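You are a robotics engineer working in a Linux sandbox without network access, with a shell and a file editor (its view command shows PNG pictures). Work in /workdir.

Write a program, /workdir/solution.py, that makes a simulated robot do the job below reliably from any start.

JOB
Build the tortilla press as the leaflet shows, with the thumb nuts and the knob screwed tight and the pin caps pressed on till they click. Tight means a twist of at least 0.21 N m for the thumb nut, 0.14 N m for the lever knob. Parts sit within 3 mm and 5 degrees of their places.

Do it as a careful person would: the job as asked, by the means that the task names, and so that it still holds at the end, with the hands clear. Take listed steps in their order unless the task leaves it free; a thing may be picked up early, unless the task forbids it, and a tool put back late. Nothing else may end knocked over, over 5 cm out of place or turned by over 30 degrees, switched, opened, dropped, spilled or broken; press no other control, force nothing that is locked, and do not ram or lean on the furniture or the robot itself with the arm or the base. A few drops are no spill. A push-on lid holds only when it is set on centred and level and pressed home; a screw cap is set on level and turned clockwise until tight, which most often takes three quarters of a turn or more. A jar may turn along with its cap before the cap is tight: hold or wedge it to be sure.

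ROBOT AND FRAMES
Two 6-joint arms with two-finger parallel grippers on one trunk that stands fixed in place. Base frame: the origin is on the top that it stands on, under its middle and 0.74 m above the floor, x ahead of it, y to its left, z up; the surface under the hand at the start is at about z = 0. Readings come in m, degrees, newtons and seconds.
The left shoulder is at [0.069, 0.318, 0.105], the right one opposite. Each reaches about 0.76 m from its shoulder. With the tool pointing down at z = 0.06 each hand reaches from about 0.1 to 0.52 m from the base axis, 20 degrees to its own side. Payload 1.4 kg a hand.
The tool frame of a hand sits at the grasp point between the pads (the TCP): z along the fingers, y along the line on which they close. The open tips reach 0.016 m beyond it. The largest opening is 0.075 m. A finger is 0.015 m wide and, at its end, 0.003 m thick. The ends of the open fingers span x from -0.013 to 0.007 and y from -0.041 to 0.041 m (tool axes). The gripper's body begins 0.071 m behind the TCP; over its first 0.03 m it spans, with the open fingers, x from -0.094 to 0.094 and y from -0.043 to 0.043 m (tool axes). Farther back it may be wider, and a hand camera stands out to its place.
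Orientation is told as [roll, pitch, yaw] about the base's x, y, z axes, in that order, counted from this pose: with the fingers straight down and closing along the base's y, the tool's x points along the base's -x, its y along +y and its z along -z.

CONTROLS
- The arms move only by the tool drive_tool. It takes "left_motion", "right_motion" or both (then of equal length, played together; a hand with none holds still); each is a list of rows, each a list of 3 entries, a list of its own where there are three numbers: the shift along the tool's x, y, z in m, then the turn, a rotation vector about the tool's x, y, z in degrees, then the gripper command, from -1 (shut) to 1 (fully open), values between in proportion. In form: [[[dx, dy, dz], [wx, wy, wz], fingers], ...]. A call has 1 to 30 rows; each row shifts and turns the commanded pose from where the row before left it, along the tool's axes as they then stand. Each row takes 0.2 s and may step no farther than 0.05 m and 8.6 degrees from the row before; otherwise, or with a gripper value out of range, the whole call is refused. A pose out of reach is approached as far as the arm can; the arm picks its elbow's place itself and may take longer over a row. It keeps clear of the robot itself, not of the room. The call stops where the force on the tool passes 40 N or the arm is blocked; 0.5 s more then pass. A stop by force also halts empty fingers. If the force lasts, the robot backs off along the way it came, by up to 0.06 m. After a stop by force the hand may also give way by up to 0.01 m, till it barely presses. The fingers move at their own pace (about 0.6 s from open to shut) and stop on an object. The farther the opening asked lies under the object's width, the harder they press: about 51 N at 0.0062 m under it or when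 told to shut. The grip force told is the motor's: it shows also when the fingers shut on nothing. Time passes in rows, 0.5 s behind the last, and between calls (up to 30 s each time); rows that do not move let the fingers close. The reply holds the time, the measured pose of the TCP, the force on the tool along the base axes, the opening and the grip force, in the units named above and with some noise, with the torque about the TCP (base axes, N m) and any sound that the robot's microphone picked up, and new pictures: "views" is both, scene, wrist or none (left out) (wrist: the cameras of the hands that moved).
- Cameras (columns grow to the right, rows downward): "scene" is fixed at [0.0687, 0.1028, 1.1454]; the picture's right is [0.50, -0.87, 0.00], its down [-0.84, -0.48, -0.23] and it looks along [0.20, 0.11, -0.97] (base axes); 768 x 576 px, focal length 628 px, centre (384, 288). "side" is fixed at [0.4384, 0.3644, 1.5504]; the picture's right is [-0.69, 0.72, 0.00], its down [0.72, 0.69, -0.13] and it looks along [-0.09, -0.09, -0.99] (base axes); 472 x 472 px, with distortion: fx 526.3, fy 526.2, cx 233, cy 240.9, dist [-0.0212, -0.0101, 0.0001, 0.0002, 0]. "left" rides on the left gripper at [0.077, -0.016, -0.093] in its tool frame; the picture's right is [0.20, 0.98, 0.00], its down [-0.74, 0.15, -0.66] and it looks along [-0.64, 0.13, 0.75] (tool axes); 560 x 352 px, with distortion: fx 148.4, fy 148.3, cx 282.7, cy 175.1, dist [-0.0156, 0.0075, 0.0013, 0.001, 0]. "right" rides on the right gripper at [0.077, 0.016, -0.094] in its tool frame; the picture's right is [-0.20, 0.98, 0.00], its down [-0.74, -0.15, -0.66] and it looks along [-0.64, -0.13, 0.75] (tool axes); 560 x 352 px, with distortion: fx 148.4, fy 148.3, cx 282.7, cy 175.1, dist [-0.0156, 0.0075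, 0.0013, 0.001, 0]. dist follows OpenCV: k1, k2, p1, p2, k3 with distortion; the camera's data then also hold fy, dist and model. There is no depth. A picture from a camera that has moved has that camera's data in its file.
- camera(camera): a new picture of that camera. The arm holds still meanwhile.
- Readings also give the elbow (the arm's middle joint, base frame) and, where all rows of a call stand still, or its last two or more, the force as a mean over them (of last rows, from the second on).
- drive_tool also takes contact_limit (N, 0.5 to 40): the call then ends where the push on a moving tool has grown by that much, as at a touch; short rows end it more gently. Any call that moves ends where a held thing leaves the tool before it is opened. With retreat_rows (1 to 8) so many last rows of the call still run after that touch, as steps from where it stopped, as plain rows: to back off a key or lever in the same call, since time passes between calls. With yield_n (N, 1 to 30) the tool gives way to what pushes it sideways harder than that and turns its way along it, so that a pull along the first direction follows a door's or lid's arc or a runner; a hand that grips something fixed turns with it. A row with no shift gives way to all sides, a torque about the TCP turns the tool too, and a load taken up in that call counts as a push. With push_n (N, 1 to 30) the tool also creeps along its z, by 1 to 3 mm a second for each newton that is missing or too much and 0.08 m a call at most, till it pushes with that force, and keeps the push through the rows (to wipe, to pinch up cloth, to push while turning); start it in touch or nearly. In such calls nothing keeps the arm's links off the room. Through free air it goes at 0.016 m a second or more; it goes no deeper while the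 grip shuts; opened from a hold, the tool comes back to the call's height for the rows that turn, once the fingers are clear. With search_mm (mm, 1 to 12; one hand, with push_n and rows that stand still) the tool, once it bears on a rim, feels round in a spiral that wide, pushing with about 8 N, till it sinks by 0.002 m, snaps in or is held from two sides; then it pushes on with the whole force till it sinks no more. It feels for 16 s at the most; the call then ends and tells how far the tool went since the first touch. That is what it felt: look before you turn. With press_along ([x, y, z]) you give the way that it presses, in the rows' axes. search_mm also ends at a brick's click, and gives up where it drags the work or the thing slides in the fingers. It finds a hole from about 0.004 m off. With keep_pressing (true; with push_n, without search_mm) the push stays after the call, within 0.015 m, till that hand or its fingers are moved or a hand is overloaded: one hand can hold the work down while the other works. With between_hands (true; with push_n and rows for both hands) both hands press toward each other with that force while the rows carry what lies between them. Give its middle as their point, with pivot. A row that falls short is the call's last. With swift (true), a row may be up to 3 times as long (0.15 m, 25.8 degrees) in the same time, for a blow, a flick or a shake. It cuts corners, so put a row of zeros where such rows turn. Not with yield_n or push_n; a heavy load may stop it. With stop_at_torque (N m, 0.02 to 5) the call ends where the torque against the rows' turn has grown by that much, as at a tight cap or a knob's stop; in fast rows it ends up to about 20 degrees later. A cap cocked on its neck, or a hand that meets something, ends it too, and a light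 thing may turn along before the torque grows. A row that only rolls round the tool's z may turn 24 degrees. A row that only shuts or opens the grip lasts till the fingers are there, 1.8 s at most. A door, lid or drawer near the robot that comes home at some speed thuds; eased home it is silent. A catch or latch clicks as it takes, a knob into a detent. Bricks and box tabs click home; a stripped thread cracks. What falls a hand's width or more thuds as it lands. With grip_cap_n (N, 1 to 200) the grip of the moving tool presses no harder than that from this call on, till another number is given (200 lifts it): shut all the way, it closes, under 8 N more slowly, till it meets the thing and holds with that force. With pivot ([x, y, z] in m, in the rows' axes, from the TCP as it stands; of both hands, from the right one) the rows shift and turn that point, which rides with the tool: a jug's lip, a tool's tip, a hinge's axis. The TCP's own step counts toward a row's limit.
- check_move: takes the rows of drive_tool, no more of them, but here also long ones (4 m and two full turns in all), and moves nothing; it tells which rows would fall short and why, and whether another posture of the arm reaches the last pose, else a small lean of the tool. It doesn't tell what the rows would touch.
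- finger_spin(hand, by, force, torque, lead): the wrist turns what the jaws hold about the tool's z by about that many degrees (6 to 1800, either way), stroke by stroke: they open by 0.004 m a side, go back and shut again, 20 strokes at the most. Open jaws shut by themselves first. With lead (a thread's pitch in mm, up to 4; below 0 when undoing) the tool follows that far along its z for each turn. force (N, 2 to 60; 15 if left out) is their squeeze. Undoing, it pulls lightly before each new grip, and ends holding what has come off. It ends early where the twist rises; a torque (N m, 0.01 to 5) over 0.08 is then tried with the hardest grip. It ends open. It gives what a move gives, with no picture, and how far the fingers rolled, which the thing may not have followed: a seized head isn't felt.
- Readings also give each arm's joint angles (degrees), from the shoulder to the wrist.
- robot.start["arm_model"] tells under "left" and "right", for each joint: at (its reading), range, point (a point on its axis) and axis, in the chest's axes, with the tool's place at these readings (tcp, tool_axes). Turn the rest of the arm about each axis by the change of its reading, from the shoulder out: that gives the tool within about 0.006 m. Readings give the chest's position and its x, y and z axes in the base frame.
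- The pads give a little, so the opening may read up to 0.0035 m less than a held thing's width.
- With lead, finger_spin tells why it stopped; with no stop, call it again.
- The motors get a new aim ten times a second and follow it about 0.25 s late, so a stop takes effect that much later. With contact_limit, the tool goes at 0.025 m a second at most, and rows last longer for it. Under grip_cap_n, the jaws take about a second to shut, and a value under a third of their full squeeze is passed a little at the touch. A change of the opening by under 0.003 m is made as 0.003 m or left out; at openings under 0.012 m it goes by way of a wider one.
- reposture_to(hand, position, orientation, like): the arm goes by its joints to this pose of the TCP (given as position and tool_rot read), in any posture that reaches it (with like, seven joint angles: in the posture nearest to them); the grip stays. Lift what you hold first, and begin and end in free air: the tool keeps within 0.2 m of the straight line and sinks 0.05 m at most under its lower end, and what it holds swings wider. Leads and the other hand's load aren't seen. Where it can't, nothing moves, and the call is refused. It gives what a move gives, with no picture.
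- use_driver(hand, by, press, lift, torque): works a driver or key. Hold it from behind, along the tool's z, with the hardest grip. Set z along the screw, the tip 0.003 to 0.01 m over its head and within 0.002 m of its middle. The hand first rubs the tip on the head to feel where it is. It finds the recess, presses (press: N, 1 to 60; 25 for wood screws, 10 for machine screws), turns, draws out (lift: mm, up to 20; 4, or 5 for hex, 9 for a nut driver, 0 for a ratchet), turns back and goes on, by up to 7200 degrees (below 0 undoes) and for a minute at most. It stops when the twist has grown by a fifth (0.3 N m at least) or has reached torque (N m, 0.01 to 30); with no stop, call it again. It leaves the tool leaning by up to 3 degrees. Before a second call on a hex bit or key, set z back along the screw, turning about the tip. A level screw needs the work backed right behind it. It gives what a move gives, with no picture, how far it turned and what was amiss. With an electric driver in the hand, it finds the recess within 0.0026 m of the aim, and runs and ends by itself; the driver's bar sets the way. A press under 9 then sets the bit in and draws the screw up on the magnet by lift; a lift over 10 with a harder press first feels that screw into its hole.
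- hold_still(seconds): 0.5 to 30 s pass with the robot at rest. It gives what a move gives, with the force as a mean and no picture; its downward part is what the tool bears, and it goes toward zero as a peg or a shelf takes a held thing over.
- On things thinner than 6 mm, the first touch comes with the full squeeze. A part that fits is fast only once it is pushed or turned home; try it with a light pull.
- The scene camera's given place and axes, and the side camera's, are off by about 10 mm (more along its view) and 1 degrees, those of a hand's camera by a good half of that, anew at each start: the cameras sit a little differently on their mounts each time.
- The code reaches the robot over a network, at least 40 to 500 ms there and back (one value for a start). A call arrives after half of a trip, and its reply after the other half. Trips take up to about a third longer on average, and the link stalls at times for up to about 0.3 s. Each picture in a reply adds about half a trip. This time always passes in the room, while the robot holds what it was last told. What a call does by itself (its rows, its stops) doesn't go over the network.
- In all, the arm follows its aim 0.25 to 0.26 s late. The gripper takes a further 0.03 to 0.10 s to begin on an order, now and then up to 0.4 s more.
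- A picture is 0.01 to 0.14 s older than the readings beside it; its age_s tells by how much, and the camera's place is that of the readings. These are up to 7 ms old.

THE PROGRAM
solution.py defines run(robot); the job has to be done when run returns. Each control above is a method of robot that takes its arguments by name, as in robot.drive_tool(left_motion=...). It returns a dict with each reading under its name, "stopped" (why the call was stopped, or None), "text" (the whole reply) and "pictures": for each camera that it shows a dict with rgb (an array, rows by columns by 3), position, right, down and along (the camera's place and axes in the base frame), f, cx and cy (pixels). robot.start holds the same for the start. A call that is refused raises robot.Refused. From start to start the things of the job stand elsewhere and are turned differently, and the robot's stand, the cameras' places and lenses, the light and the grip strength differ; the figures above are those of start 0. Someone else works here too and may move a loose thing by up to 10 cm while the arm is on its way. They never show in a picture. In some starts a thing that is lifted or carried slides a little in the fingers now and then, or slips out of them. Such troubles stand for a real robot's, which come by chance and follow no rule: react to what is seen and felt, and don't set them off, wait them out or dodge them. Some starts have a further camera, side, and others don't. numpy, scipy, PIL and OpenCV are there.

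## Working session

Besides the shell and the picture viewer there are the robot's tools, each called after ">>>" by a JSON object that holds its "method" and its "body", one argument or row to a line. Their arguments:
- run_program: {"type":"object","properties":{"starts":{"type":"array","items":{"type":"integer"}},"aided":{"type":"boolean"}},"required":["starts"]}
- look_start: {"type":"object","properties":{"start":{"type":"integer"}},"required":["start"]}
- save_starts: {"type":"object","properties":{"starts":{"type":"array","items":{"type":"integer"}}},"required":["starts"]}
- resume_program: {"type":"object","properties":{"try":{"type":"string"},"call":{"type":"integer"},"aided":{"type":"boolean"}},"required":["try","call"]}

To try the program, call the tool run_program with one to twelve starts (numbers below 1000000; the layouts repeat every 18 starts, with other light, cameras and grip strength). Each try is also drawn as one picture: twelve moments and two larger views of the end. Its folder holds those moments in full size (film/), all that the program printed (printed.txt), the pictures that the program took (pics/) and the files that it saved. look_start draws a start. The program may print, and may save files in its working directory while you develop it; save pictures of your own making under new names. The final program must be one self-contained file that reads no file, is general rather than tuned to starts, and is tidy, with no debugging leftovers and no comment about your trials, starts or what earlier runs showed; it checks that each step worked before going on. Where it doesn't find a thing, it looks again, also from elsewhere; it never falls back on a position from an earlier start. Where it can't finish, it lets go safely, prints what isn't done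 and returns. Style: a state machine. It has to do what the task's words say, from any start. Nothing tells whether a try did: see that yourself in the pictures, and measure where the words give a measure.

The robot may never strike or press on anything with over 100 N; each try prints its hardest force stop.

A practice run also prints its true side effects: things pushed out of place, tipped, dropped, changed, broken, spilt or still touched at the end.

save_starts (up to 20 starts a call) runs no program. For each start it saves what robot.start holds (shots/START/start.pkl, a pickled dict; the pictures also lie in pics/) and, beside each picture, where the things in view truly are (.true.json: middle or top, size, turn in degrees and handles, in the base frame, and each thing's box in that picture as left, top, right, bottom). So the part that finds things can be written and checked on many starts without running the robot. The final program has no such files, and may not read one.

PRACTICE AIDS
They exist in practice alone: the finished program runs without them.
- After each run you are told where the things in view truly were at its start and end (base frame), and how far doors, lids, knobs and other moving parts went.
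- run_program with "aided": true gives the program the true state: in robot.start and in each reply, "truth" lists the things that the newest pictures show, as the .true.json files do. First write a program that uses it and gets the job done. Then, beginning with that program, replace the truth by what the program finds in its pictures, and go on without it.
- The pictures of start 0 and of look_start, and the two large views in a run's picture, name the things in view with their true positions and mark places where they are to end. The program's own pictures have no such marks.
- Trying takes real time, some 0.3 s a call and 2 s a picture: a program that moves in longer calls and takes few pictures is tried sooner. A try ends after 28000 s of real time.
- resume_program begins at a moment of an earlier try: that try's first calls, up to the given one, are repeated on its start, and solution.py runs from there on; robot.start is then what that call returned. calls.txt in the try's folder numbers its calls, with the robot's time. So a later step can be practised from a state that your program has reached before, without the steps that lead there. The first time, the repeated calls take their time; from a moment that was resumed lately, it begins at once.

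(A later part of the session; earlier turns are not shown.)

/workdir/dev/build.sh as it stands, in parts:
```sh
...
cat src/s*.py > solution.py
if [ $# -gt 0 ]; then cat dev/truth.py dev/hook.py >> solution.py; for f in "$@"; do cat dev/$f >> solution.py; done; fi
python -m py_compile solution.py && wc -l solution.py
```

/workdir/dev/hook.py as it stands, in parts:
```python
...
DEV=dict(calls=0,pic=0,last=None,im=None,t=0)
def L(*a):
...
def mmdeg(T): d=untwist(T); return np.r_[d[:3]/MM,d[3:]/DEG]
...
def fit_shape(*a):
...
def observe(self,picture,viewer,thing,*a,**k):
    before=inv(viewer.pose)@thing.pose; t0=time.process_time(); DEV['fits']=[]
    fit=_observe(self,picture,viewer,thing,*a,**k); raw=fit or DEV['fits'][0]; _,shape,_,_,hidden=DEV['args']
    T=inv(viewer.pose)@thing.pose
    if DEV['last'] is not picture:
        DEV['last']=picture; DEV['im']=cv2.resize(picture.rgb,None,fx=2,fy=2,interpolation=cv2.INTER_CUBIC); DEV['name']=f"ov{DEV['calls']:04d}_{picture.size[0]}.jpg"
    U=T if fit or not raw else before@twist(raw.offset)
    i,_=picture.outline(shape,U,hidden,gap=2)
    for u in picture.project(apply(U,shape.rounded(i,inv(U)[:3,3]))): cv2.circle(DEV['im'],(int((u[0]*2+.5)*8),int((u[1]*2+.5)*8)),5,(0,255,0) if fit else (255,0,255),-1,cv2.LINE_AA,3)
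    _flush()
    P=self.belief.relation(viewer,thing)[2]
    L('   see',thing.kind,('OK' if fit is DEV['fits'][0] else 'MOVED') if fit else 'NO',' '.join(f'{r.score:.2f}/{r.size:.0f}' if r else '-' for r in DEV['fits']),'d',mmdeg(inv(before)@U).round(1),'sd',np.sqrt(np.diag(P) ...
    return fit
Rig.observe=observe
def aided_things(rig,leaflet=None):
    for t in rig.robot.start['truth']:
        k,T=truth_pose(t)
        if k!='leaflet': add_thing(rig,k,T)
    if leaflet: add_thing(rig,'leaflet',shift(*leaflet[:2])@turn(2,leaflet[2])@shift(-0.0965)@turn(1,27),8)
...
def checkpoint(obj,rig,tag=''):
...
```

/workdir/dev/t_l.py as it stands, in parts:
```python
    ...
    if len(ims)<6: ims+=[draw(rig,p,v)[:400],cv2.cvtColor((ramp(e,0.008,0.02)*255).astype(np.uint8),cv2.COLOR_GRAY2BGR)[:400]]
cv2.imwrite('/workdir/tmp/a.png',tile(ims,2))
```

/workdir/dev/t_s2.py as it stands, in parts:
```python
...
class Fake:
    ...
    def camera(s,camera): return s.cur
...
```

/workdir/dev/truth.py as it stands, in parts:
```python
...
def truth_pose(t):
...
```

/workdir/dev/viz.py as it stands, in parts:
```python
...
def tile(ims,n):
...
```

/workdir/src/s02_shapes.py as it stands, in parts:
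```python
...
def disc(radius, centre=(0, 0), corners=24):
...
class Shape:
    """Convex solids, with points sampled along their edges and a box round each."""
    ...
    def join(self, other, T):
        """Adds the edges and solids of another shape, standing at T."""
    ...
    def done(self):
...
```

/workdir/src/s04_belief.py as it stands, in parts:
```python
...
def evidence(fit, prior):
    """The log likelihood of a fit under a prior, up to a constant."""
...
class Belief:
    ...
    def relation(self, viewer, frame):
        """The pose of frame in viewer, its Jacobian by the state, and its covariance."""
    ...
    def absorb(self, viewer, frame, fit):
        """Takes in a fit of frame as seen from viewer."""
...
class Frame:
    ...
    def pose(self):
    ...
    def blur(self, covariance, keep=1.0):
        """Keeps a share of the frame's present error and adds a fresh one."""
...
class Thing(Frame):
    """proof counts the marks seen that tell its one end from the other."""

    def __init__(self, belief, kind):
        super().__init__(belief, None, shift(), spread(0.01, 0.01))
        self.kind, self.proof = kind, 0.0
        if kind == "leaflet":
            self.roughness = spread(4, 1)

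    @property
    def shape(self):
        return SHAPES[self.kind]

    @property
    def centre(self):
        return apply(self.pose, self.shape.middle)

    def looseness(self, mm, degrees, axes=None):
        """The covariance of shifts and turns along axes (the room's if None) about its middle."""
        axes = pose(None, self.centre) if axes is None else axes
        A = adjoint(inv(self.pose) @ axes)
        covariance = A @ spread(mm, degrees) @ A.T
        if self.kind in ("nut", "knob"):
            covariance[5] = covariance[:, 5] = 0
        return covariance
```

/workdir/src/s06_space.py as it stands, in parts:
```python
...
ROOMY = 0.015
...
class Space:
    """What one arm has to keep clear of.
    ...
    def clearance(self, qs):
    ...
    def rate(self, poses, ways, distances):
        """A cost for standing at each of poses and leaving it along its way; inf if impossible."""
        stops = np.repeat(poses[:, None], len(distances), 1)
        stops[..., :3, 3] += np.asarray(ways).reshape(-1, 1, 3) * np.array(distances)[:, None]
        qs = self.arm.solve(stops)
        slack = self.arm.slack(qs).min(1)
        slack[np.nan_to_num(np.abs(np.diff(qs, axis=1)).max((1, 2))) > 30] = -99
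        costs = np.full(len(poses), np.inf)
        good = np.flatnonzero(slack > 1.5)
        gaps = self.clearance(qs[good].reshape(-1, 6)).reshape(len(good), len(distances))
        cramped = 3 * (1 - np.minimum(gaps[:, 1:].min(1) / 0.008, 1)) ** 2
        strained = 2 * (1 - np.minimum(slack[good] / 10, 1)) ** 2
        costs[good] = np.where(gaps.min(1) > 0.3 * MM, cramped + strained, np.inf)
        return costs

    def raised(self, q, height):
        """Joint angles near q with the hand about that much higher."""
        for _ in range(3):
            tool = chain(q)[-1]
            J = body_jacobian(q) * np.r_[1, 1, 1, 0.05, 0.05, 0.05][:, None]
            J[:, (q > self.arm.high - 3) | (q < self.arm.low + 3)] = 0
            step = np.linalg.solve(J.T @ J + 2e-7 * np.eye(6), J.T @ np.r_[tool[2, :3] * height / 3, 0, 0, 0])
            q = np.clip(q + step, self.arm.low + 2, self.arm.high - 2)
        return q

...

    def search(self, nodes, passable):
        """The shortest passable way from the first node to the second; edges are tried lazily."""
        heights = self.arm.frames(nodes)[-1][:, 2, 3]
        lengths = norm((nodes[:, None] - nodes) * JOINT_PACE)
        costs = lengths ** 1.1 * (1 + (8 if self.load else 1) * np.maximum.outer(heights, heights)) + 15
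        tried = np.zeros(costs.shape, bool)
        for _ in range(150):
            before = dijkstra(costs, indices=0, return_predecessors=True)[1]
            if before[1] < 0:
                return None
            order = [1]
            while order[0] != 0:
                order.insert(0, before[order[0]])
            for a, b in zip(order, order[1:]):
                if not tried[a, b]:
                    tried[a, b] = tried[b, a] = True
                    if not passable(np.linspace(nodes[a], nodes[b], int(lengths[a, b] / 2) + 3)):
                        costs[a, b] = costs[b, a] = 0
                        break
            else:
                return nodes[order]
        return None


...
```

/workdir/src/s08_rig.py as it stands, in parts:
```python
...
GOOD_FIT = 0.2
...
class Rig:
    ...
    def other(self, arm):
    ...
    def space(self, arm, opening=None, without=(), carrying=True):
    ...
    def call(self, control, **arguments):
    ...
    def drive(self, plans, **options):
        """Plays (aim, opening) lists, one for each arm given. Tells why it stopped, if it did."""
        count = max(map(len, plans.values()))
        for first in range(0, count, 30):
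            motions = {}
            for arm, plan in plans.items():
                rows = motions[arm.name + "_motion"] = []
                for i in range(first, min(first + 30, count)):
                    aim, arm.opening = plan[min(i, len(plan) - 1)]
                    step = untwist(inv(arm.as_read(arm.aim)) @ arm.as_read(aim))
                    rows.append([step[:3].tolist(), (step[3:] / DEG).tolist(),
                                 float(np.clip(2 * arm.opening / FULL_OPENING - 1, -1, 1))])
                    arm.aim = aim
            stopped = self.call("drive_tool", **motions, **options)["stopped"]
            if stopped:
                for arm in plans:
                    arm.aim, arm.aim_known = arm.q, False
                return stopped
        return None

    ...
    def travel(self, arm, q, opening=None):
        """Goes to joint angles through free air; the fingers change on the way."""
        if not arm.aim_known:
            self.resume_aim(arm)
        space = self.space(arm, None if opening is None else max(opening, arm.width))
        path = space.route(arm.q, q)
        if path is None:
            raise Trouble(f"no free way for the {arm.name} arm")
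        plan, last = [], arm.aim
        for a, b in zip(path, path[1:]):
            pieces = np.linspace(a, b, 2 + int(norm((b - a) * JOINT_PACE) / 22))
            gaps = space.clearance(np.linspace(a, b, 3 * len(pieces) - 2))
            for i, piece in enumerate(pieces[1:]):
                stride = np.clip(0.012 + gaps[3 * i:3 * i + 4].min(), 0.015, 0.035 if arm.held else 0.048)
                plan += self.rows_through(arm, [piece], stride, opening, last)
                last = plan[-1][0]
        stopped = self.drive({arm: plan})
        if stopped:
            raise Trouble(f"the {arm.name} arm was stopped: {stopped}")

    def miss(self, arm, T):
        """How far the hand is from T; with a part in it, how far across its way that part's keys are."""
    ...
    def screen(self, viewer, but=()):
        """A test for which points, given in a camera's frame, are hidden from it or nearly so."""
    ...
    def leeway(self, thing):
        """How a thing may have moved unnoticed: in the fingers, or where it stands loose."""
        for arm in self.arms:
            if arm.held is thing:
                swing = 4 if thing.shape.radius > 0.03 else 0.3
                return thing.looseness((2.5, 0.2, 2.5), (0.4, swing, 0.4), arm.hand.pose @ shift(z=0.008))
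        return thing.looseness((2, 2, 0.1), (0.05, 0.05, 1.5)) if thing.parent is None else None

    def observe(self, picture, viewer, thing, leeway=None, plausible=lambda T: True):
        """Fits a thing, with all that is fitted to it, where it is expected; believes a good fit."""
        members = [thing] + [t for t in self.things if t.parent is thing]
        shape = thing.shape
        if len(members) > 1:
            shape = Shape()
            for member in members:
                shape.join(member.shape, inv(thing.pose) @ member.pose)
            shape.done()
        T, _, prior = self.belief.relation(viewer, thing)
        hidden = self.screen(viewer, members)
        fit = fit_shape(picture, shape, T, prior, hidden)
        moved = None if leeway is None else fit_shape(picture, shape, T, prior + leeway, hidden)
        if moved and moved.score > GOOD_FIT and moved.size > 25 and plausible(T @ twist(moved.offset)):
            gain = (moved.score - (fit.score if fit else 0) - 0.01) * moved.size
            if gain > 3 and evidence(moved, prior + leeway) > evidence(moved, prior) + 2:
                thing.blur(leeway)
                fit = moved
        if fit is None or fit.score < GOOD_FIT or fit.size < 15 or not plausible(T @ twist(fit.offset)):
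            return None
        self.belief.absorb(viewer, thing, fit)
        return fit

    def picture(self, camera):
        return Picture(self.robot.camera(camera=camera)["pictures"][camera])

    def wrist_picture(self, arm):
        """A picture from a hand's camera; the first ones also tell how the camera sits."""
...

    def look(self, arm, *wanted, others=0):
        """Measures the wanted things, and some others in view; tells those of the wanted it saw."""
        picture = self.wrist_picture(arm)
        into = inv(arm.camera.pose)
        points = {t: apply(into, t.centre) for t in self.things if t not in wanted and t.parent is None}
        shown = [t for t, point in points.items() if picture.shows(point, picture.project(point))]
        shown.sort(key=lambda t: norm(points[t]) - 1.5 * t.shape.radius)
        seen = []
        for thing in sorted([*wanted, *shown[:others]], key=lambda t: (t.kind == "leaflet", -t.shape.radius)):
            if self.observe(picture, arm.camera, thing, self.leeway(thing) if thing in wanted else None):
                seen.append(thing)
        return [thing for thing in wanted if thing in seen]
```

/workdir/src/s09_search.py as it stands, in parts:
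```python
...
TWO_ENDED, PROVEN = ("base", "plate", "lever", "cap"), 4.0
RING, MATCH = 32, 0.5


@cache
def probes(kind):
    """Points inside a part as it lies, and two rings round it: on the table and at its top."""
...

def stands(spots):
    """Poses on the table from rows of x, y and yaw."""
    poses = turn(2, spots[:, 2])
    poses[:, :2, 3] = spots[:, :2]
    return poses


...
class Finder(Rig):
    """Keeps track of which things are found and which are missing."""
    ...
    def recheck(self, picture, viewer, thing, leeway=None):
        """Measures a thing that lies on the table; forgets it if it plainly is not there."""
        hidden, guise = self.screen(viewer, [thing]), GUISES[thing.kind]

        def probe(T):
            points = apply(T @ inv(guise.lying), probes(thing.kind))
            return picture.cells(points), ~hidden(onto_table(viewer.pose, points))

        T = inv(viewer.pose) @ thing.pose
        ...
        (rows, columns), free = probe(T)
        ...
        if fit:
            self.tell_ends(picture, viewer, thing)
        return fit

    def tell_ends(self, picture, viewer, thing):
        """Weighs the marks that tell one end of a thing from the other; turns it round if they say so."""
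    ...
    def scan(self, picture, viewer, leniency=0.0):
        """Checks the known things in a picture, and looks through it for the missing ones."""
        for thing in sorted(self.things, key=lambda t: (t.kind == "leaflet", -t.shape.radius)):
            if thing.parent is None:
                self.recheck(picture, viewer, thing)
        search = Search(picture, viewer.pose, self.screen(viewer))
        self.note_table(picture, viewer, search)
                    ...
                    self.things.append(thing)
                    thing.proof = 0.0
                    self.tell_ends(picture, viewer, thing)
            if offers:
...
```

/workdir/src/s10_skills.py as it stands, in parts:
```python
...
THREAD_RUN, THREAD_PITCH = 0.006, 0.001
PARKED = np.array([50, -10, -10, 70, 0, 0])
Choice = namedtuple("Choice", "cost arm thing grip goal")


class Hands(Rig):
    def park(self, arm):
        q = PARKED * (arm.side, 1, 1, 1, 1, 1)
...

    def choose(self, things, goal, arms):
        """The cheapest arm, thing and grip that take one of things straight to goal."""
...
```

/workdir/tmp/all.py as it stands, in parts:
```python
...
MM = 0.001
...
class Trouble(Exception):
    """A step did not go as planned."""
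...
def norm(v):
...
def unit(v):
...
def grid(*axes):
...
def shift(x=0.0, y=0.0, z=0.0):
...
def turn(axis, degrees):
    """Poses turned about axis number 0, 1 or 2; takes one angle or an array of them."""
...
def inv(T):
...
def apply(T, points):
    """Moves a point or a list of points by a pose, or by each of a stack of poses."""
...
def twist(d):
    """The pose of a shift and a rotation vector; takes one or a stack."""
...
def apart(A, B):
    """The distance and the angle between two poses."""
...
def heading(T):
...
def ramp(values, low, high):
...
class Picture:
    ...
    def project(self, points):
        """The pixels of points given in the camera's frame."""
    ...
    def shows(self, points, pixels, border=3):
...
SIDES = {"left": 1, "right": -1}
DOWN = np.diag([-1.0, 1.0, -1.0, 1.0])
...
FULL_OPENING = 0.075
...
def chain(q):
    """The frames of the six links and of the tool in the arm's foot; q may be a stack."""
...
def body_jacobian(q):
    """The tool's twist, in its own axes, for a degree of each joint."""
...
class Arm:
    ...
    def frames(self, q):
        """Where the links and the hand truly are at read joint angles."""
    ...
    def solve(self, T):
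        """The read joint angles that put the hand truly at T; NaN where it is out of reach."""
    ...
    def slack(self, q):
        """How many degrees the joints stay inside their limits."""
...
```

```bash
cd /workdir; export OMP_NUM_THREADS=1; grep -h -o "| [a-z]* hand [^|]*" runs/02[5-9]*/log.txt | sed -E 's/[0-9.]+/N/g' | sort | uniq -c | sort -rn | head -5 | cut -c1-260
python - <<'E'
def sub(f,a,b):
    s=open(f).read(); assert a in s,(f,a); open(f,'w').write(s.replace(a,b))
def cut(f,a,b,new):
    s=open(f).read(); i=s.index(a); j=s.index(b,i) if b else len(s); open(f,'w').write(s[:i]+new+s[j:])
f='src/s06_space.py'
cut(f,'    def raised(self','    def search(','''    def nudged(self, q, way):
        """Joint angles near q with the hand shifted by about way."""
        for _ in range(3):
            J = body_jacobian(q) * np.r_[1, 1, 1, 0.05, 0.05, 0.05][:, None]
            J[:, (q > self.arm.high - 3) | (q < self.arm.low + 3)] = 0
            wanted = np.r_[way @ chain(q)[-1][:3, :3] / 3, 0, 0, 0]
            q = q + np.linalg.solve(J.T @ J + 2e-7 * np.eye(6), J.T @ wanted)
            q = np.clip(q, self.arm.low + 2, self.arm.high - 2)
        return q

    def route(self, start, goal):
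        """A list of joint angles from start to goal through free air, or None."""
        ends = np.array([start, goal])
        end_gaps = self.clearance(ends) - 0.5 * MM
        end_points = self.arm.frames(ends)[-1][:, :3, 3]
        if end_gaps[1] < -1.5 * MM:
            return None

        def passable(qs, margin):
            points = self.arm.frames(qs)[-1][:, :3, 3]
            needed = (end_gaps + 0.12 * norm(points[:, None] - end_points)).min(1)
            return self.clearance(qs) >= np.minimum(needed, margin)

        line = start + np.outer((0, 0.15, 0.35, 0.5, 0.65, 0.85, 1), goal - start)
        nodes = [self.nudged(q, Z * height) for q in line for height in (0.025, 0.055, 0.09, 0.14, 0.2)]
        nodes += [self.nudged(q, np.r_[aside, height]) for q in ends[end_gaps < ROOMY]
                  for aside in disc(0.045, corners=8) for height in (0, 0.04)]
        random = np.random.default_rng(0)
        for margin, extra in ((ROOMY, 0), (ROOMY / 2, 60), (ROOMY / 3, 200), (ROOMY / 6, 200)):
            scattered = np.array(nodes)[random.integers(len(nodes), size=extra)]
            scattered = scattered + random.normal(0, 1, (extra, 6)) * (12, 12, 12, 18, 18, 25)
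            vias = np.vstack([nodes, scattered[self.arm.slack(scattered) > 2]])
            path = self.search(np.vstack([ends, vias[passable(vias, margin)]]),
                               lambda qs: passable(qs, margin).all())
            if path is not None:
                return path
        return None

''')
sub(f,'''        stops[..., :3, 3] += np.asarray(ways)''','''        stops[..., :3, 3] += np.asarray(ways)''')
f='src/s08_rig.py'
sub(f,'''            stopped = self.call("drive_tool", **motions, **options)["stopped"]
''','''            reply = self.call("drive_tool", **motions, **options)
            stopped = reply["stopped"] or ("as far as the arm can" in reply["text"] and "it fell short")
''')
cut(f,'    def observe(','    def picture(','''    def observe(self, picture, viewer, thing, leeway=None, plausible=lambda T: True):
        """Fits a thing, with all that is fitted to it, where it is expected; believes a good fit."""
        members = [thing] + [t for t in self.things if t.parent is thing]
        shape = thing.shape
        if len(members) > 1:
            shape = Shape()
            for member in members:
                shape.join(member.shape, inv(thing.pose) @ member.pose)
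            shape.done()
        T, _, prior = self.belief.relation(viewer, thing)
        hidden = self.screen(viewer, members)
        fit, looser = fit_shape(picture, shape, T, prior, hidden), np.zeros((6, 6))
        for freedom, margin in () if leeway is None else ((leeway, 0.01), (12 * leeway, 0.05)):
            moved = fit_shape(picture, shape, T, prior + freedom, hidden)
            if moved and moved.score > GOOD_FIT and moved.size > 25 and plausible(T @ twist(moved.offset)):
                gain = (moved.score - (fit.score if fit else 0) - margin) * moved.size
                if gain > 3 and evidence(moved, prior + freedom) > evidence(moved, prior) + 2:
                    fit, looser = moved, freedom
        if fit is None or fit.score < GOOD_FIT or fit.size < 15 or not plausible(T @ twist(fit.offset)):
            return None
        thing.blur(looser)
        self.belief.absorb(viewer, thing, fit)
        return fit

''')
cut(f,'\n    def look(',None,'\n\n')
sub(f,'''        return thing.looseness((2, 2, 0.1), (0.05, 0.05, 1.5)) if thing.parent is None else None''','''        if thing.parent is None:
            return thing.looseness((2, 2, 0.1), (0.05, 0.05, 12 if thing.kind == "cap" else 1.5))
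        return None''')
sub(f,'''        stopped = self.drive({arm: plan})
        if stopped:
            raise Trouble(f"the {arm.name} arm was stopped: {stopped}")
''','''        stopped = self.drive({arm: plan})
        if stopped or np.abs(arm.q - q).max() > 10:
            arm.aim_known = False
            raise Trouble(f"the {arm.name} arm did not get through: {stopped}")
''')
sub('src/s04_belief.py','''    """proof counts the marks seen that tell its one end from the other."""''','''    """proof counts the marks seen that tell its one end from the other."""''')
sub('src/s04_belief.py','self.kind, self.proof = kind, 0.0','self.kind, self.proof, self.seen_close = kind, 0.0, False')
f='src/s09_search.py'
sub(f,'''        if fit:
            self.tell_ends(picture, viewer, thing)
        return fit
''','''        if fit:
            thing.seen_close |= norm(sight) < 0.3 and shown.mean() > 0.6
            self.tell_ends(picture, viewer, thing)
        return fit
''')
sub(f,'thing.proof = 0.0\n','thing.proof, thing.seen_close = 0.0, False\n')
sub(f,'''                self.recheck(picture, viewer, thing)
''','''                self.recheck(picture, viewer, thing, self.leeway(thing) if thing.kind == "cap" else None)
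''')
s=open(f).read()+'''
    def look(self, arm, *wanted, others=0):
        """Measures the wanted things, and some others in view; tells whether it saw the first."""
        picture = self.wrist_picture(arm)
        into = inv(arm.camera.pose)
        points = {t: apply(into, t.centre) for t in self.things if t not in wanted and t.parent is None}
        shown = [t for t, point in points.items() if picture.shows(point, picture.project(point))]
        shown.sort(key=lambda t: norm(points[t]) - 1.5 * t.shape.radius)
        fits = {}
        for thing in sorted({*wanted, *shown[:others]}, key=largest_first):
            measure = self.recheck if thing.parent is None else self.observe
            fits[thing] = measure(picture, arm.camera, thing, self.leeway(thing) if thing in wanted else None)
        return fits[wanted[0]] is not None

    def scan_with(self, camera, leniency=0.0):
        """Scans a new picture from a hand, or from a fixed camera given by name."""
        if camera in self.arms:
            self.scan(self.wrist_picture(camera), camera.camera, leniency)
        else:
            self.scan(self.picture(camera), self.fixed_cameras[camera], leniency)

    def parking(self, arm):
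        """A posture drawn up and swung as far out of the way as the walls allow."""
        qs = DRAWN_UP + np.outer((80, 60, 40, 20, 10, 0, -15), SWIVEL) * arm.side
        gaps = Space(arm, FULL_OPENING, [], self.walls).clearance(qs)
        return qs[np.minimum(gaps, 0.02).argmax()]

    def park(self, arm):
        q = self.parking(arm)
        if np.abs(arm.q - q).max() > 8:
            self.travel(arm, q)

    def view(self, arm, thing, avoid=()):
        """Brings a hand's camera near a thing, away from the places to avoid; tells whether it could."""
        yaw, lean, back, aside = grid(np.arange(0, 360, 20), (20, 0, -20, -40), (0, 0.03, 0.07), (0.03, 0, -0.04)).T
        poses = shift(*thing.centre) @ turn(2, yaw) @ turn(1, lean) @ DOWN
        poses = poses @ twist(np.outer(aside, np.r_[X, 0, 0, 0]) - np.outer(back + 0.07 + thing.shape.radius / 2, np.r_[Z, 0, 0, 0]))
        qs, eyes = arm.solve(poses), (poses @ arm.camera.local)[:, :3, 3]
        sights = unit(eyes - thing.centre)
        costs = norm(qs - arm.q) / 150 + back / 0.05 + np.abs(aside) / 0.06 + 3 * np.abs(sights[:, 2] - 0.8)
        if thing.kind == "cap":
            costs -= 5 * np.abs(sights @ thing.pose[:3, 1])
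        for eye in avoid:
            costs += 3 * ramp(norm(eyes - eye), 0.15, 0)
        good = np.flatnonzero(arm.slack(qs) > 4)
        good = good[self.space(arm, FULL_OPENING).clearance(qs[good]) > 0.025]
        if len(good):
            self.travel(arm, qs[good[costs[good].argmin()]], FULL_OPENING)
        return len(good) > 0

    def tour(self, wanted):
        """Looks over the table from ever more places, and ever less strictly, while wanted() holds."""
        for leniency in (0.0, 0.15, 0.3):
            for swivel, roll in TOUR:
                for name in self.fixed_cameras:
                    if wanted():
                        self.scan_with(name, leniency)
                for arm in self.arms:
                    q = OVERLOOK + arm.side * np.array([swivel, 0, 0, 0, 0, roll])
                    if wanted() and self.space(arm, FULL_OPENING).clearance(q[None])[0] > ROOMY:
                        self.travel(arm, q, FULL_OPENING)
                        self.scan_with(arm, leniency)

    def inspect(self, thing, arms):
        """Looks at a thing from close by until it is measured and its ends are told apart."""
        eyes = []
        for arm in [arm for arm in arms for _ in range(2)]:
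            if thing not in self.things or thing.seen_close and (thing.kind not in TWO_ENDED or thing.proof > PROVEN):
                return
            self.park(self.other(arm))
            if self.view(arm, thing, eyes):
                eyes.append(arm.camera.pose[:3, 3])
                self.scan_with(arm)

    def nearest_arms(self, thing):
        return sorted(self.arms, key=lambda arm: norm(arm.mount[:3, 3] - thing.centre))


'''
open(f,'w').write(s)
sub(f,'key=lambda t: (t.kind == "leaflet", -t.shape.radius))','key=largest_first)')
sub(f,'''def stands(spots):''','''def largest_first(thing):
    return thing.kind == "leaflet", -thing.shape.radius


def stands(spots):''')
sub(f,'RING, MATCH = 32, 0.5\n','''RING, MATCH = 32, 0.5
SWIVEL = np.eye(6)[0]
OVERLOOK, DRAWN_UP = np.array([0, 0, -5, 85, 0, 0]), np.array([0, -22, -8, 78, 0, 0])
TOUR = ((0, 90), (45, -100), (-40, 0), (15, 0), (-55, 100), (0, -100), (60, 90), (-55, -100))
''')
f='src/s10_skills.py'
cut(f,'    def park(','    def choose(','')
sub(f,'class Hands(Rig)','class Hands(Finder)')
sub(f,'PARKED = np.array([50, -10, -10, 70, 0, 0])\n','')
f='dev/hook.py'
sub(f,"""    if DEV['last'] is not picture:""","""    if DEV['last'] is not picture:""")
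E
cat > dev/x15.py <<'E'
def dump(rig,tag):
    L(tag,'missing',[t.kind for t in rig.missing],'walls',rig.walls)
    sys.path.insert(0,'/workdir/dev'); import json
    s=int(os.getcwd().split('start')[-1])%18; T={}
    for f in sorted(glob.glob(f'/workdir/shots/{s}/pics/*.true.json')):
        for t in json.load(open(f))['things']: T[t['name'],tuple(t['centre'])]=t
    truth=[truth_pose(t) for t in T.values()]; b=[t for t in rig.things if t.kind=='base']; tb=[t for k,t in truth if k=='base'][0]; out=[]
    G=tb@inv(b[0].pose) if b else np.eye(4)
    for t in rig.things:
        if t.kind=='leaflet': continue
        d,i=min((norm(apply(T,t.shape.middle)-apply(G,t.centre)) if k==t.kind else 9,i) for i,(k,T) in enumerate(truth))
        per=180 if t.kind in('hinge','fork','pad','rest') else 360
        e=(heading(G@t.pose)-heading(truth[i][1])+per/2)%per-per/2 if t.kind not in('nut','knob') else 0
        if d>0.005 or abs(e)>5 or not t.seen_close or (t.kind in TWO_ENDED and t.proof<PROVEN): out.append(f"{t.kind}:{d/MM:.0f}mm/{e:.0f}/p{t.proof:.0f}/{int(t.seen_close)}")
    print(tag,DEV['calls'],'calls',f"{DEV['t']:.0f}s",'missing',[t.kind for t in rig.missing],'base off',mmdeg(inv(tb)@b[0].pose)[[0,1,5]].round(1) if b else None,*out)
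def run(robot):
    rig=Hands(robot)
    for arm in rig.arms: rig.wrist_picture(arm)
    rig.tour(lambda: rig.missing); dump(rig,'tour')
    base=next(t for t in rig.things if t.kind=='base')
    for arm in rig.arms:
        base.seen_close=False; rig.inspect(base,[arm])
    for t in sorted(rig.things,key=lambda t:-t.centre[1]):
        if t.kind!='leaflet': rig.inspect(t,rig.nearest_arms(t))
    dump(rig,'inspect')
    for arm in rig.arms: rig.park(arm)
    checkpoint(rig,rig,'surveyed')
E
cat >> dev/hook.py <<'E'
_forget=Finder.forget
def forget(self,t): L('FORGET',t.kind,t.centre/MM); _forget(self,t)
Finder.forget=forget
_scan=Finder.scan
def scan(self,*a,**k):
    before=list(self.missing); t0=time.process_time(); _scan(self,*a,**k)
    L('SCAN found',[(t.kind,(t.centre[:2]/MM).round().tolist()) for t in self.things if t in before],'missing',[t.kind for t in self.missing],f'{time.process_time()-t0:.1f}s')
Finder.scan=scan
E
sed -i 's/^def aided_things/def _aided_things/' dev/hook.py; dev/build.sh x15.py
```

```text
2074 solution.py
```

>>> {"method": "run_program", "body": {
  "starts": [18,19,21,24,28,32]
}}

```text
start 18: the program ran to its end; ended at 107 s after 44 calls; force stops 0; side effects: none; picture: runs/030_start18/film.png
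truly, at the start (base frame, m): press base middle [0.37, 0.25, 0.021], turned -91.0 degrees; hinge bracket middle [0.162, 0.366, 0.025], turned -104.0 degrees; lever bracket middle [0.341, -0.159, 0.046], turned -69.0 degrees; pressing plate middle [0.347, 0.669, 0.031], turned -42.0 degrees; pivot pin middle [0.359, 0.415, 0.011], turned 58.0 degrees; wear pad middle [0.125, -0.096, 0.009], turned -30.0 degrees; press lever middle [0.53, -0.119, 0.017], turned -110.0 degrees; pivot pin middle [0.414, 0.44, 0.011], turned 58.0 degrees; thumb nut middle [0.142, 0.226, 0.008], turned -70.0 degrees; thumb nut middle [0.489, 0.38, 0.008], turned -109.0 degrees; thumb nut middle [0.274, 0.102, 0.008], turned -142.0 degrees; thumb nut middle [0.338, 0.037, 0.008], turned 151.0 degrees; pin cap middle [0.459, 0.111, 0.011], turned -25.0 degrees; pin cap middle [0.358, 0.126, 0.011], turned -25.0 degrees; lever knob middle [0.086, 0.078, 0.017], turned -128.0 degrees; pin rest middle [0.391, 0.418, 0.007], turned -66.0 degrees
truly, at the end (base frame, m): press base middle [0.37, 0.25, 0.021], turned -91.0 degrees; hinge bracket middle [0.162, 0.366, 0.025], turned -104.0 degrees; lever bracket middle [0.341, -0.159, 0.046], turned -69.0 degrees; pressing plate middle [0.347, 0.669, 0.031], turned -42.0 degrees; pivot pin middle [0.359, 0.415, 0.011], turned 58.0 degrees; wear pad middle [0.125, -0.096, 0.009], turned -30.0 degrees; press lever middle [0.53, -0.119, 0.017], turned -110.0 degrees; pivot pin middle [0.414, 0.44, 0.011], turned 58.0 degrees; thumb nut middle [0.142, 0.226, 0.008], turned -70.0 degrees; thumb nut middle [0.489, 0.38, 0.008], turned -109.0 degrees; thumb nut middle [0.274, 0.102, 0.008], turned -142.0 degrees; thumb nut middle [0.338, 0.037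, 0.008], turned 151.0 degrees; pin cap middle [0.459, 0.111, 0.011], turned -25.0 degrees; pin cap middle [0.358, 0.126, 0.011], turned -25.0 degrees; lever knob middle [0.086, 0.078, 0.017], turned -128.0 degrees; pin rest middle [0.391, 0.418, 0.007], turned -66.0 degrees
tour 12 calls 28s missing [] base off [-7.5 -6.   0.3] base:0mm/0/p26/0 pad:2mm/-0/p0/0 lever:2mm/-0/p10/0 rest:1mm/-0/p0/0 nut:1mm/0/p0/0 nut:1mm/0/p0/0 cap:0mm/2/p0/0 nut:1mm/0/p0/0 cap:1mm/-81/p1/0 fork:2mm/-0/p0/0 knob:2mm/0/p0/0 nut:1mm/0/p0/0 plate:3mm/-0/p23/0 hinge:2mm/0/p0/0
inspect 42 calls 102s missing [] base off [-5.5 -5.6  0.2]

start 19: the program ran to its end; ended at 178 s after 78 calls; force stops 0; side effects: none; picture: runs/030_start19/film.png
truly, at the start (base frame, m): press base middle [0.366, -0.252, 0.021], turned -81.0 degrees; hinge bracket middle [0.184, -0.089, 0.025], turned 177.0 degrees; lever bracket middle [0.128, -0.477, 0.046], turned 133.0 degrees; pressing plate middle [0.47, 0.142, 0.031], turned -73.0 degrees; pivot pin middle [0.321, -0.054, 0.011], turned 45.0 degrees; wear pad middle [0.147, -0.26, 0.009], turned -79.0 degrees; press lever middle [0.519, -0.637, 0.017], turned 15.0 degrees; pivot pin middle [0.38, -0.042, 0.011], turned 45.0 degrees; thumb nut middle [0.469, -0.031, 0.008], turned 79.0 degrees; thumb nut middle [0.192, 0.006, 0.008], turned -84.0 degrees; thumb nut middle [0.425, -0.512, 0.008], turned 156.0 degrees; thumb nut middle [0.161, -0.379, 0.008], turned -85.0 degrees; pin cap middle [0.257, -0.4, 0.011], turned -3.0 degrees; pin cap middle [0.473, -0.414, 0.011], turned -25.0 degrees; lever knob middle [0.237, -0.461, 0.017], turned 1.0 degrees; pin rest middle [0.352, -0.059, 0.007], turned -79.0 degrees
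truly, at the end (base frame, m): press base middle [0.366, -0.252, 0.021], turned -81.0 degrees; hinge bracket middle [0.184, -0.089, 0.025], turned 177.0 degrees; lever bracket middle [0.128, -0.477, 0.046], turned 133.0 degrees; pressing plate middle [0.47, 0.142, 0.031], turned -73.0 degrees; pivot pin middle [0.321, -0.054, 0.011], turned 45.0 degrees; wear pad middle [0.147, -0.26, 0.009], turned -79.0 degrees; press lever middle [0.519, -0.637, 0.017], turned 15.0 degrees; pivot pin middle [0.38, -0.042, 0.011], turned 45.0 degrees; thumb nut middle [0.469, -0.031, 0.008], turned 79.0 degrees; thumb nut middle [0.192, 0.006, 0.008], turned -84.0 degrees; thumb nut middle [0.425, -0.512, 0.008], turned 156.0 degrees; thumb nut middle [0.161, -0.379, 0.008], turned -85.0 degrees; pin cap middle [0.257, -0.4, 0.011], turned -3.0 degrees; pin cap middle [0.473, -0.414, 0.011], turned -25.0 degrees; lever knob middle [0.237, -0.461, 0.017], turned 1.0 degrees
tour 54 calls 116s missing [] base off [11.1 20.8  1.1] base:0mm/-0/p29/0 plate:1mm/0/p61/0 rest:2mm/0/p0/0 lever:2mm/0/p21/0 nut:0mm/0/p0/0 nut:0mm/0/p0/0 pin:1mm/-1/p0/0 pin:1mm/-1/p0/0 nut:1mm/0/p0/0 cap:1mm/179/p17/1 cap:1mm/179/p11/0 nut:1mm/0/p0/0 pad:1mm/-0/p0/0 fork:1mm/1/p0/0
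inspect 76 calls 171s missing [] base off [11.3 20.7  1.1] cap:1mm/180/p22/1 cap:1mm/178/p14/1

start 21: the program ran to its end; ended at 76 s after 34 calls; force stops 0; side effects: none; picture: runs/030_start21/film.png
truly, at the start (base frame, m): press base middle [0.35, 0.158, 0.021], turned -87.0 degrees; hinge bracket middle [0.17, 0.425, 0.025], turned 33.0 degrees; lever bracket middle [0.243, -0.15, 0.046], turned -101.0 degrees; pressing plate middle [0.521, 0.602, 0.031], turned -35.0 degrees; pivot pin middle [0.363, 0.34, 0.011], turned 62.0 degrees; wear pad middle [0.156, -0.053, 0.009], turned 156.0 degrees; press lever middle [0.36, -0.177, 0.017], turned -13.0 degrees; pivot pin middle [0.416, 0.368, 0.011], turned 62.0 degrees; thumb nut middle [0.273, -0.029, 0.008], turned 98.0 degrees; thumb nut middle [0.491, 0.373, 0.008], turned 116.0 degrees; thumb nut middle [0.088, 0.062, 0.008], turned 104.0 degrees; thumb nut middle [0.548, -0.271, 0.008], turned 74.0 degrees; pin cap middle [0.295, 0.025, 0.011], turned -55.0 degrees; pin cap middle [0.473, 0.028, 0.011], turned -48.0 degrees; lever knob middle [0.457, -0.079, 0.017], turned 68.0 degrees; pin rest middle [0.395, 0.344, 0.007], turned -62.0 degrees
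truly, at the end (base frame, m): press base middle [0.35, 0.158, 0.021], turned -87.0 degrees; hinge bracket middle [0.17, 0.425, 0.025], turned 33.0 degrees; lever bracket middle [0.243, -0.15, 0.046], turned -101.0 degrees; pressing plate middle [0.521, 0.602, 0.031], turned -35.0 degrees; pivot pin middle [0.363, 0.34, 0.011], turned 62.0 degrees; wear pad middle [0.156, -0.053, 0.009], turned 156.0 degrees; press lever middle [0.36, -0.177, 0.017], turned -13.0 degrees; pivot pin middle [0.416, 0.368, 0.011], turned 62.0 degrees; thumb nut middle [0.273, -0.029, 0.008], turned 98.0 degrees; thumb nut middle [0.491, 0.373, 0.008], turned 116.0 degrees; thumb nut middle [0.088, 0.062, 0.008], turned 104.0 degrees; thumb nut middle [0.548, -0.271, 0.008], turned 74.0 degrees; pin cap middle [0.295, 0.025, 0.011], turned -55.0 degrees; pin cap middle [0.473, 0.028, 0.011], turned -48.0 degrees; lever knob middle [0.457, -0.079, 0.017], turned 68.0 degrees
tour 4 calls 0s missing [] base off [ 2.3 -3.9  0.6] base:0mm/0/p12/0 pad:0mm/0/p0/0 fork:1mm/-0/p0/0 rest:0mm/0/p0/0 nut:1mm/0/p0/0 cap:0mm/0/p1/0 nut:1mm/0/p0/0 cap:1mm/2/p1/0 knob:2mm/0/p0/0 pin:1mm/2/p0/0 plate:2mm/0/p21/0 hinge:1mm/-0/p0/0 lever:1mm/179/p1/0 nut:2mm/0/p0/0 nut:2mm/0/p0/0 pin:1mm/-0/p0/0
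inspect 32 calls 70s missing [] base off [ 2.  -2.9  0.6]

start 24: the program ran to its end; ended at 112 s after 43 calls; force stops 0; side effects: none; picture: runs/030_start24/film.png
truly, at the start (base frame, m): press base middle [0.365, -0.045, 0.021], turned -90.0 degrees; hinge bracket middle [0.098, 0.13, 0.025], turned -179.0 degrees; lever bracket middle [0.339, -0.306, 0.046], turned 89.0 degrees; pressing plate middle [0.545, 0.386, 0.031], turned -18.0 degrees; pivot pin middle [0.315, 0.15, 0.011], turned 30.0 degrees; wear pad middle [0.203, -0.248, 0.009], turned -31.0 degrees; press lever middle [0.323, -0.529, 0.017], turned 67.0 degrees; pivot pin middle [0.375, 0.147, 0.011], turned 30.0 degrees; thumb nut middle [0.332, 0.293, 0.008], turned -10.0 degrees; thumb nut middle [0.449, 0.118, 0.008], turned -14.0 degrees; thumb nut middle [0.449, -0.247, 0.008], turned 88.0 degrees; thumb nut middle [0.561, -0.43, 0.008], turned -166.0 degrees; pin cap middle [0.289, -0.215, 0.011], turned -31.0 degrees; pin cap middle [0.404, -0.182, 0.011], turned -35.0 degrees; lever knob middle [0.458, -0.41, 0.017], turned -22.0 degrees; pin rest middle [0.344, 0.137, 0.007], turned -93.0 degrees
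truly, at the end (base frame, m): press base middle [0.365, -0.045, 0.021], turned -90.0 degrees; hinge bracket middle [0.098, 0.13, 0.025], turned -179.0 degrees; lever bracket middle [0.339, -0.306, 0.046], turned 89.0 degrees; pressing plate middle [0.545, 0.386, 0.031], turned -18.0 degrees; pivot pin middle [0.315, 0.15, 0.011], turned 30.0 degrees; wear pad middle [0.203, -0.248, 0.009], turned -31.0 degrees; press lever middle [0.323, -0.529, 0.017], turned 67.0 degrees; pivot pin middle [0.375, 0.147, 0.011], turned 30.0 degrees; thumb nut middle [0.332, 0.293, 0.008], turned -10.0 degrees; thumb nut middle [0.449, 0.118, 0.008], turned -14.0 degrees; thumb nut middle [0.449, -0.247, 0.008], turned 88.0 degrees; thumb nut middle [0.561, -0.43, 0.008], turned -166.0 degrees; pin cap middle [0.289, -0.215, 0.011], turned -31.0 degrees; pin cap middle [0.404, -0.182, 0.011], turned -35.0 degrees; lever knob middle [0.458, -0.41, 0.017], turned -22.0 degrees
tour 10 calls 17s missing [] base off [-7.  -1.4 -0.1] base:0mm/0/p8/0 pad:2mm/-0/p0/0 rest:1mm/-0/p0/0 lever:2mm/0/p3/0 cap:2mm/-2/p0/0 nut:0mm/0/p0/0 nut:1mm/0/p0/0 cap:2mm/0/p0/0 pin:1mm/1/p0/0 pin:0mm/1/p0/0 nut:1mm/0/p0/0 nut:1mm/0/p0/0 hinge:1mm/-0/p0/0 knob:1mm/0/p0/0 plate:1mm/-0/p73/0 fork:1mm/-0/p0/0
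inspect 41 calls 108s missing [] base off [-11.6  -0.9  -0.2] cap:0mm/179/p2/1

start 28: the program ran to its end; ended at 107 s after 43 calls; force stops 0; side effects: none; picture: runs/030_start28/film.png
truly, at the start (base frame, m): press base middle [0.366, -0.062, 0.021], turned -87.0 degrees; hinge bracket middle [0.166, 0.148, 0.025], turned -10.0 degrees; lever bracket middle [0.301, -0.291, 0.046], turned 161.0 degrees; pressing plate middle [0.452, 0.365, 0.031], turned -91.0 degrees; pivot pin middle [0.34, 0.143, 0.011], turned 25.0 degrees; wear pad middle [0.478, -0.22, 0.009], turned 44.0 degrees; press lever middle [0.513, -0.47, 0.017], turned -95.0 degrees; pivot pin middle [0.4, 0.134, 0.011], turned 25.0 degrees; thumb nut middle [0.135, 0.069, 0.008], turned 135.0 degrees; thumb nut middle [0.459, 0.176, 0.008], turned 128.0 degrees; thumb nut middle [0.144, 0.009, 0.008], turned -35.0 degrees; thumb nut middle [0.376, -0.397, 0.008], turned -141.0 degrees; pin cap middle [0.266, -0.218, 0.011], turned -37.0 degrees; pin cap middle [0.329, -0.197, 0.011], turned -14.0 degrees; lever knob middle [0.633, -0.35, 0.017], turned -97.0 degrees; pin rest middle [0.369, 0.127, 0.007], turned -98.0 degrees
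truly, at the end (base frame, m): press base middle [0.366, -0.062, 0.021], turned -87.0 degrees; hinge bracket middle [0.166, 0.148, 0.025], turned -10.0 degrees; lever bracket middle [0.301, -0.291, 0.046], turned 161.0 degrees; pressing plate middle [0.452, 0.365, 0.031], turned -91.0 degrees; pivot pin middle [0.34, 0.143, 0.011], turned 25.0 degrees; wear pad middle [0.478, -0.22, 0.009], turned 44.0 degrees; press lever middle [0.513, -0.47, 0.017], turned -95.0 degrees; pivot pin middle [0.4, 0.134, 0.011], turned 25.0 degrees; thumb nut middle [0.135, 0.069, 0.008], turned 135.0 degrees; thumb nut middle [0.459, 0.176, 0.008], turned 128.0 degrees; thumb nut middle [0.144, 0.009, 0.008], turned -35.0 degrees; thumb nut middle [0.376, -0.397, 0.008], turned -141.0 degrees; pin cap middle [0.266, -0.218, 0.011], turned -37.0 degrees; pin cap middle [0.329, -0.197, 0.011], turned -14.0 degrees; lever knob middle [0.633, -0.35, 0.017], turned -97.0 degrees
tour 7 calls 11s missing [] base off [ 1.6 -0.   0.3] base:0mm/0/p13/0 pad:2mm/-0/p0/0 hinge:2mm/-1/p0/0 rest:1mm/-1/p0/0 fork:2mm/-0/p0/0 pin:2mm/-0/p0/0 pin:1mm/1/p0/0 cap:2mm/-0/p0/0 nut:2mm/0/p0/0 nut:3mm/0/p0/0 cap:1mm/-83/p0/0 lever:4mm/-0/p2/0 nut:1mm/0/p0/0 nut:2mm/0/p0/0 knob:4mm/0/p0/0 plate:4mm/-0/p38/0
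inspect 41 calls 102s missing [] base off [ 2.1 -1.7  0.3]

start 32: the program ran to its end; ended at 101 s after 46 calls; force stops 0; side effects: none; picture: runs/030_start32/film.png
truly, at the start (base frame, m): press base middle [0.369, 0.242, 0.021], turned -90.0 degrees; hinge bracket middle [0.145, 0.527, 0.025], turned -135.0 degrees; lever bracket middle [0.332, -0.095, 0.046], turned -147.0 degrees; pressing plate middle [0.389, 0.592, 0.031], turned -74.0 degrees; pivot pin middle [0.31, 0.404, 0.011], turned 41.0 degrees; wear pad middle [0.294, 0.063, 0.009], turned 93.0 degrees; press lever middle [0.55, -0.182, 0.017], turned 163.0 degrees; pivot pin middle [0.37, 0.411, 0.011], turned 41.0 degrees; thumb nut middle [0.074, 0.169, 0.008], turned -68.0 degrees; thumb nut middle [0.423, 0.407, 0.008], turned 44.0 degrees; thumb nut middle [0.171, 0.367, 0.008], turned 93.0 degrees; thumb nut middle [0.178, 0.182, 0.008], turned 18.0 degrees; pin cap middle [0.415, 0.063, 0.011], turned -36.0 degrees; pin cap middle [0.424, 0.107, 0.011], turned 2.0 degrees; lever knob middle [0.183, 0.101, 0.017], turned -73.0 degrees; pin rest middle [0.341, 0.397, 0.007], turned -83.0 degrees
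truly, at the end (base frame, m): press base middle [0.369, 0.242, 0.021], turned -90.0 degrees; hinge bracket middle [0.145, 0.527, 0.025], turned -135.0 degrees; lever bracket middle [0.332, -0.095, 0.046], turned -147.0 degrees; pressing plate middle [0.389, 0.592, 0.031], turned -74.0 degrees; pivot pin middle [0.31, 0.404, 0.011], turned 41.0 degrees; wear pad middle [0.294, 0.063, 0.009], turned 93.0 degrees; press lever middle [0.55, -0.182, 0.017], turned 163.0 degrees; pivot pin middle [0.37, 0.411, 0.011], turned 41.0 degrees; thumb nut middle [0.074, 0.169, 0.008], turned -68.0 degrees; thumb nut middle [0.423, 0.407, 0.008], turned 44.0 degrees; thumb nut middle [0.171, 0.367, 0.008], turned 93.0 degrees; thumb nut middle [0.178, 0.182, 0.008], turned 18.0 degrees; pin cap middle [0.415, 0.063, 0.011], turned -36.0 degrees; pin cap middle [0.424, 0.107, 0.011], turned 2.0 degrees; lever knob middle [0.183, 0.101, 0.017], turned -73.0 degrees; pin rest middle [0.341, 0.397, 0.007], turned -83.0 degrees
tour 13 calls 25s missing [] base off [-2.2 -0.9  0.8] plate:2mm/-1/p56/0 hinge:3mm/-0/p0/0 pad:1mm/-0/p0/0 lever:3mm/0/p17/0 fork:2mm/0/p0/0 knob:1mm/0/p0/0 cap:1mm/-2/p6/0 nut:1mm/0/p0/0 nut:2mm/0/p0/0 cap:1mm/179/p-0/0 rest:1mm/-0/p0/0 nut:2mm/0/p0/0 nut:3mm/0/p0/0 pin:2mm/-1/p0/0 pin:2mm/0/p0/0 base:0mm/0/p9/0
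inspect 44 calls 96s missing [] base off [-2.1 -1.4  0.7] cap:1mm/178/p4/1
```

```bash
cd /workdir/dev; export OMP_NUM_THREADS=1
ls ../runs/030_start19/pics | head -3; cat > capcrop.py <<'E'
from lib import *
run,kind=sys.argv[1:3]; ims=[]
pics=sorted(glob.glob(f'/workdir/runs/{run}/pics/*.png')); pics=[p for p in pics if not os.path.basename(p).startswith('000')]
for f,png in zip(sorted(glob.glob(f'/workdir/runs/{run}/view*.pkl')),pics):
    v=pickle.load(open(f,'rb'))
    if v['camera'] not in SIDES: continue
    rgb=cv2.imread(png)[...,::-1]; p=Picture(dict(v['data'],rgb=np.ascontiguousarray(rgb))); C=v['arms'][v['camera']][2]
    for k,T,_ in v['things']:
        c=apply(inv(C),T[:3,3]); u=p.project(c)
        if k==kind and p.shows(c,u,20) and norm(c)<0.33:
            x,y=u.astype(int); im=cv2.resize(np.ascontiguousarray(rgb[y-20:y+20,x-20:x+20,::-1]),None,fx=6,fy=6,interpolation=cv2.INTER_CUBIC)
            s=unit(C[:3,3]-T[:3,3]); cv2.putText(im,f"{f[-8:-4]} y{T[1,3]:.2f} x{T[0,3]:.2f} sy{s[1]:.1f}",(2,14),0,0.5,(0,255,255),1); ims.append(im)
cv2.imwrite('/workdir/tmp/a.png',tile(ims[:14],7))
E
python capcrop.py 030_start19 cap
```

```text
000_left.json
000_left.png
000_right.json
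```

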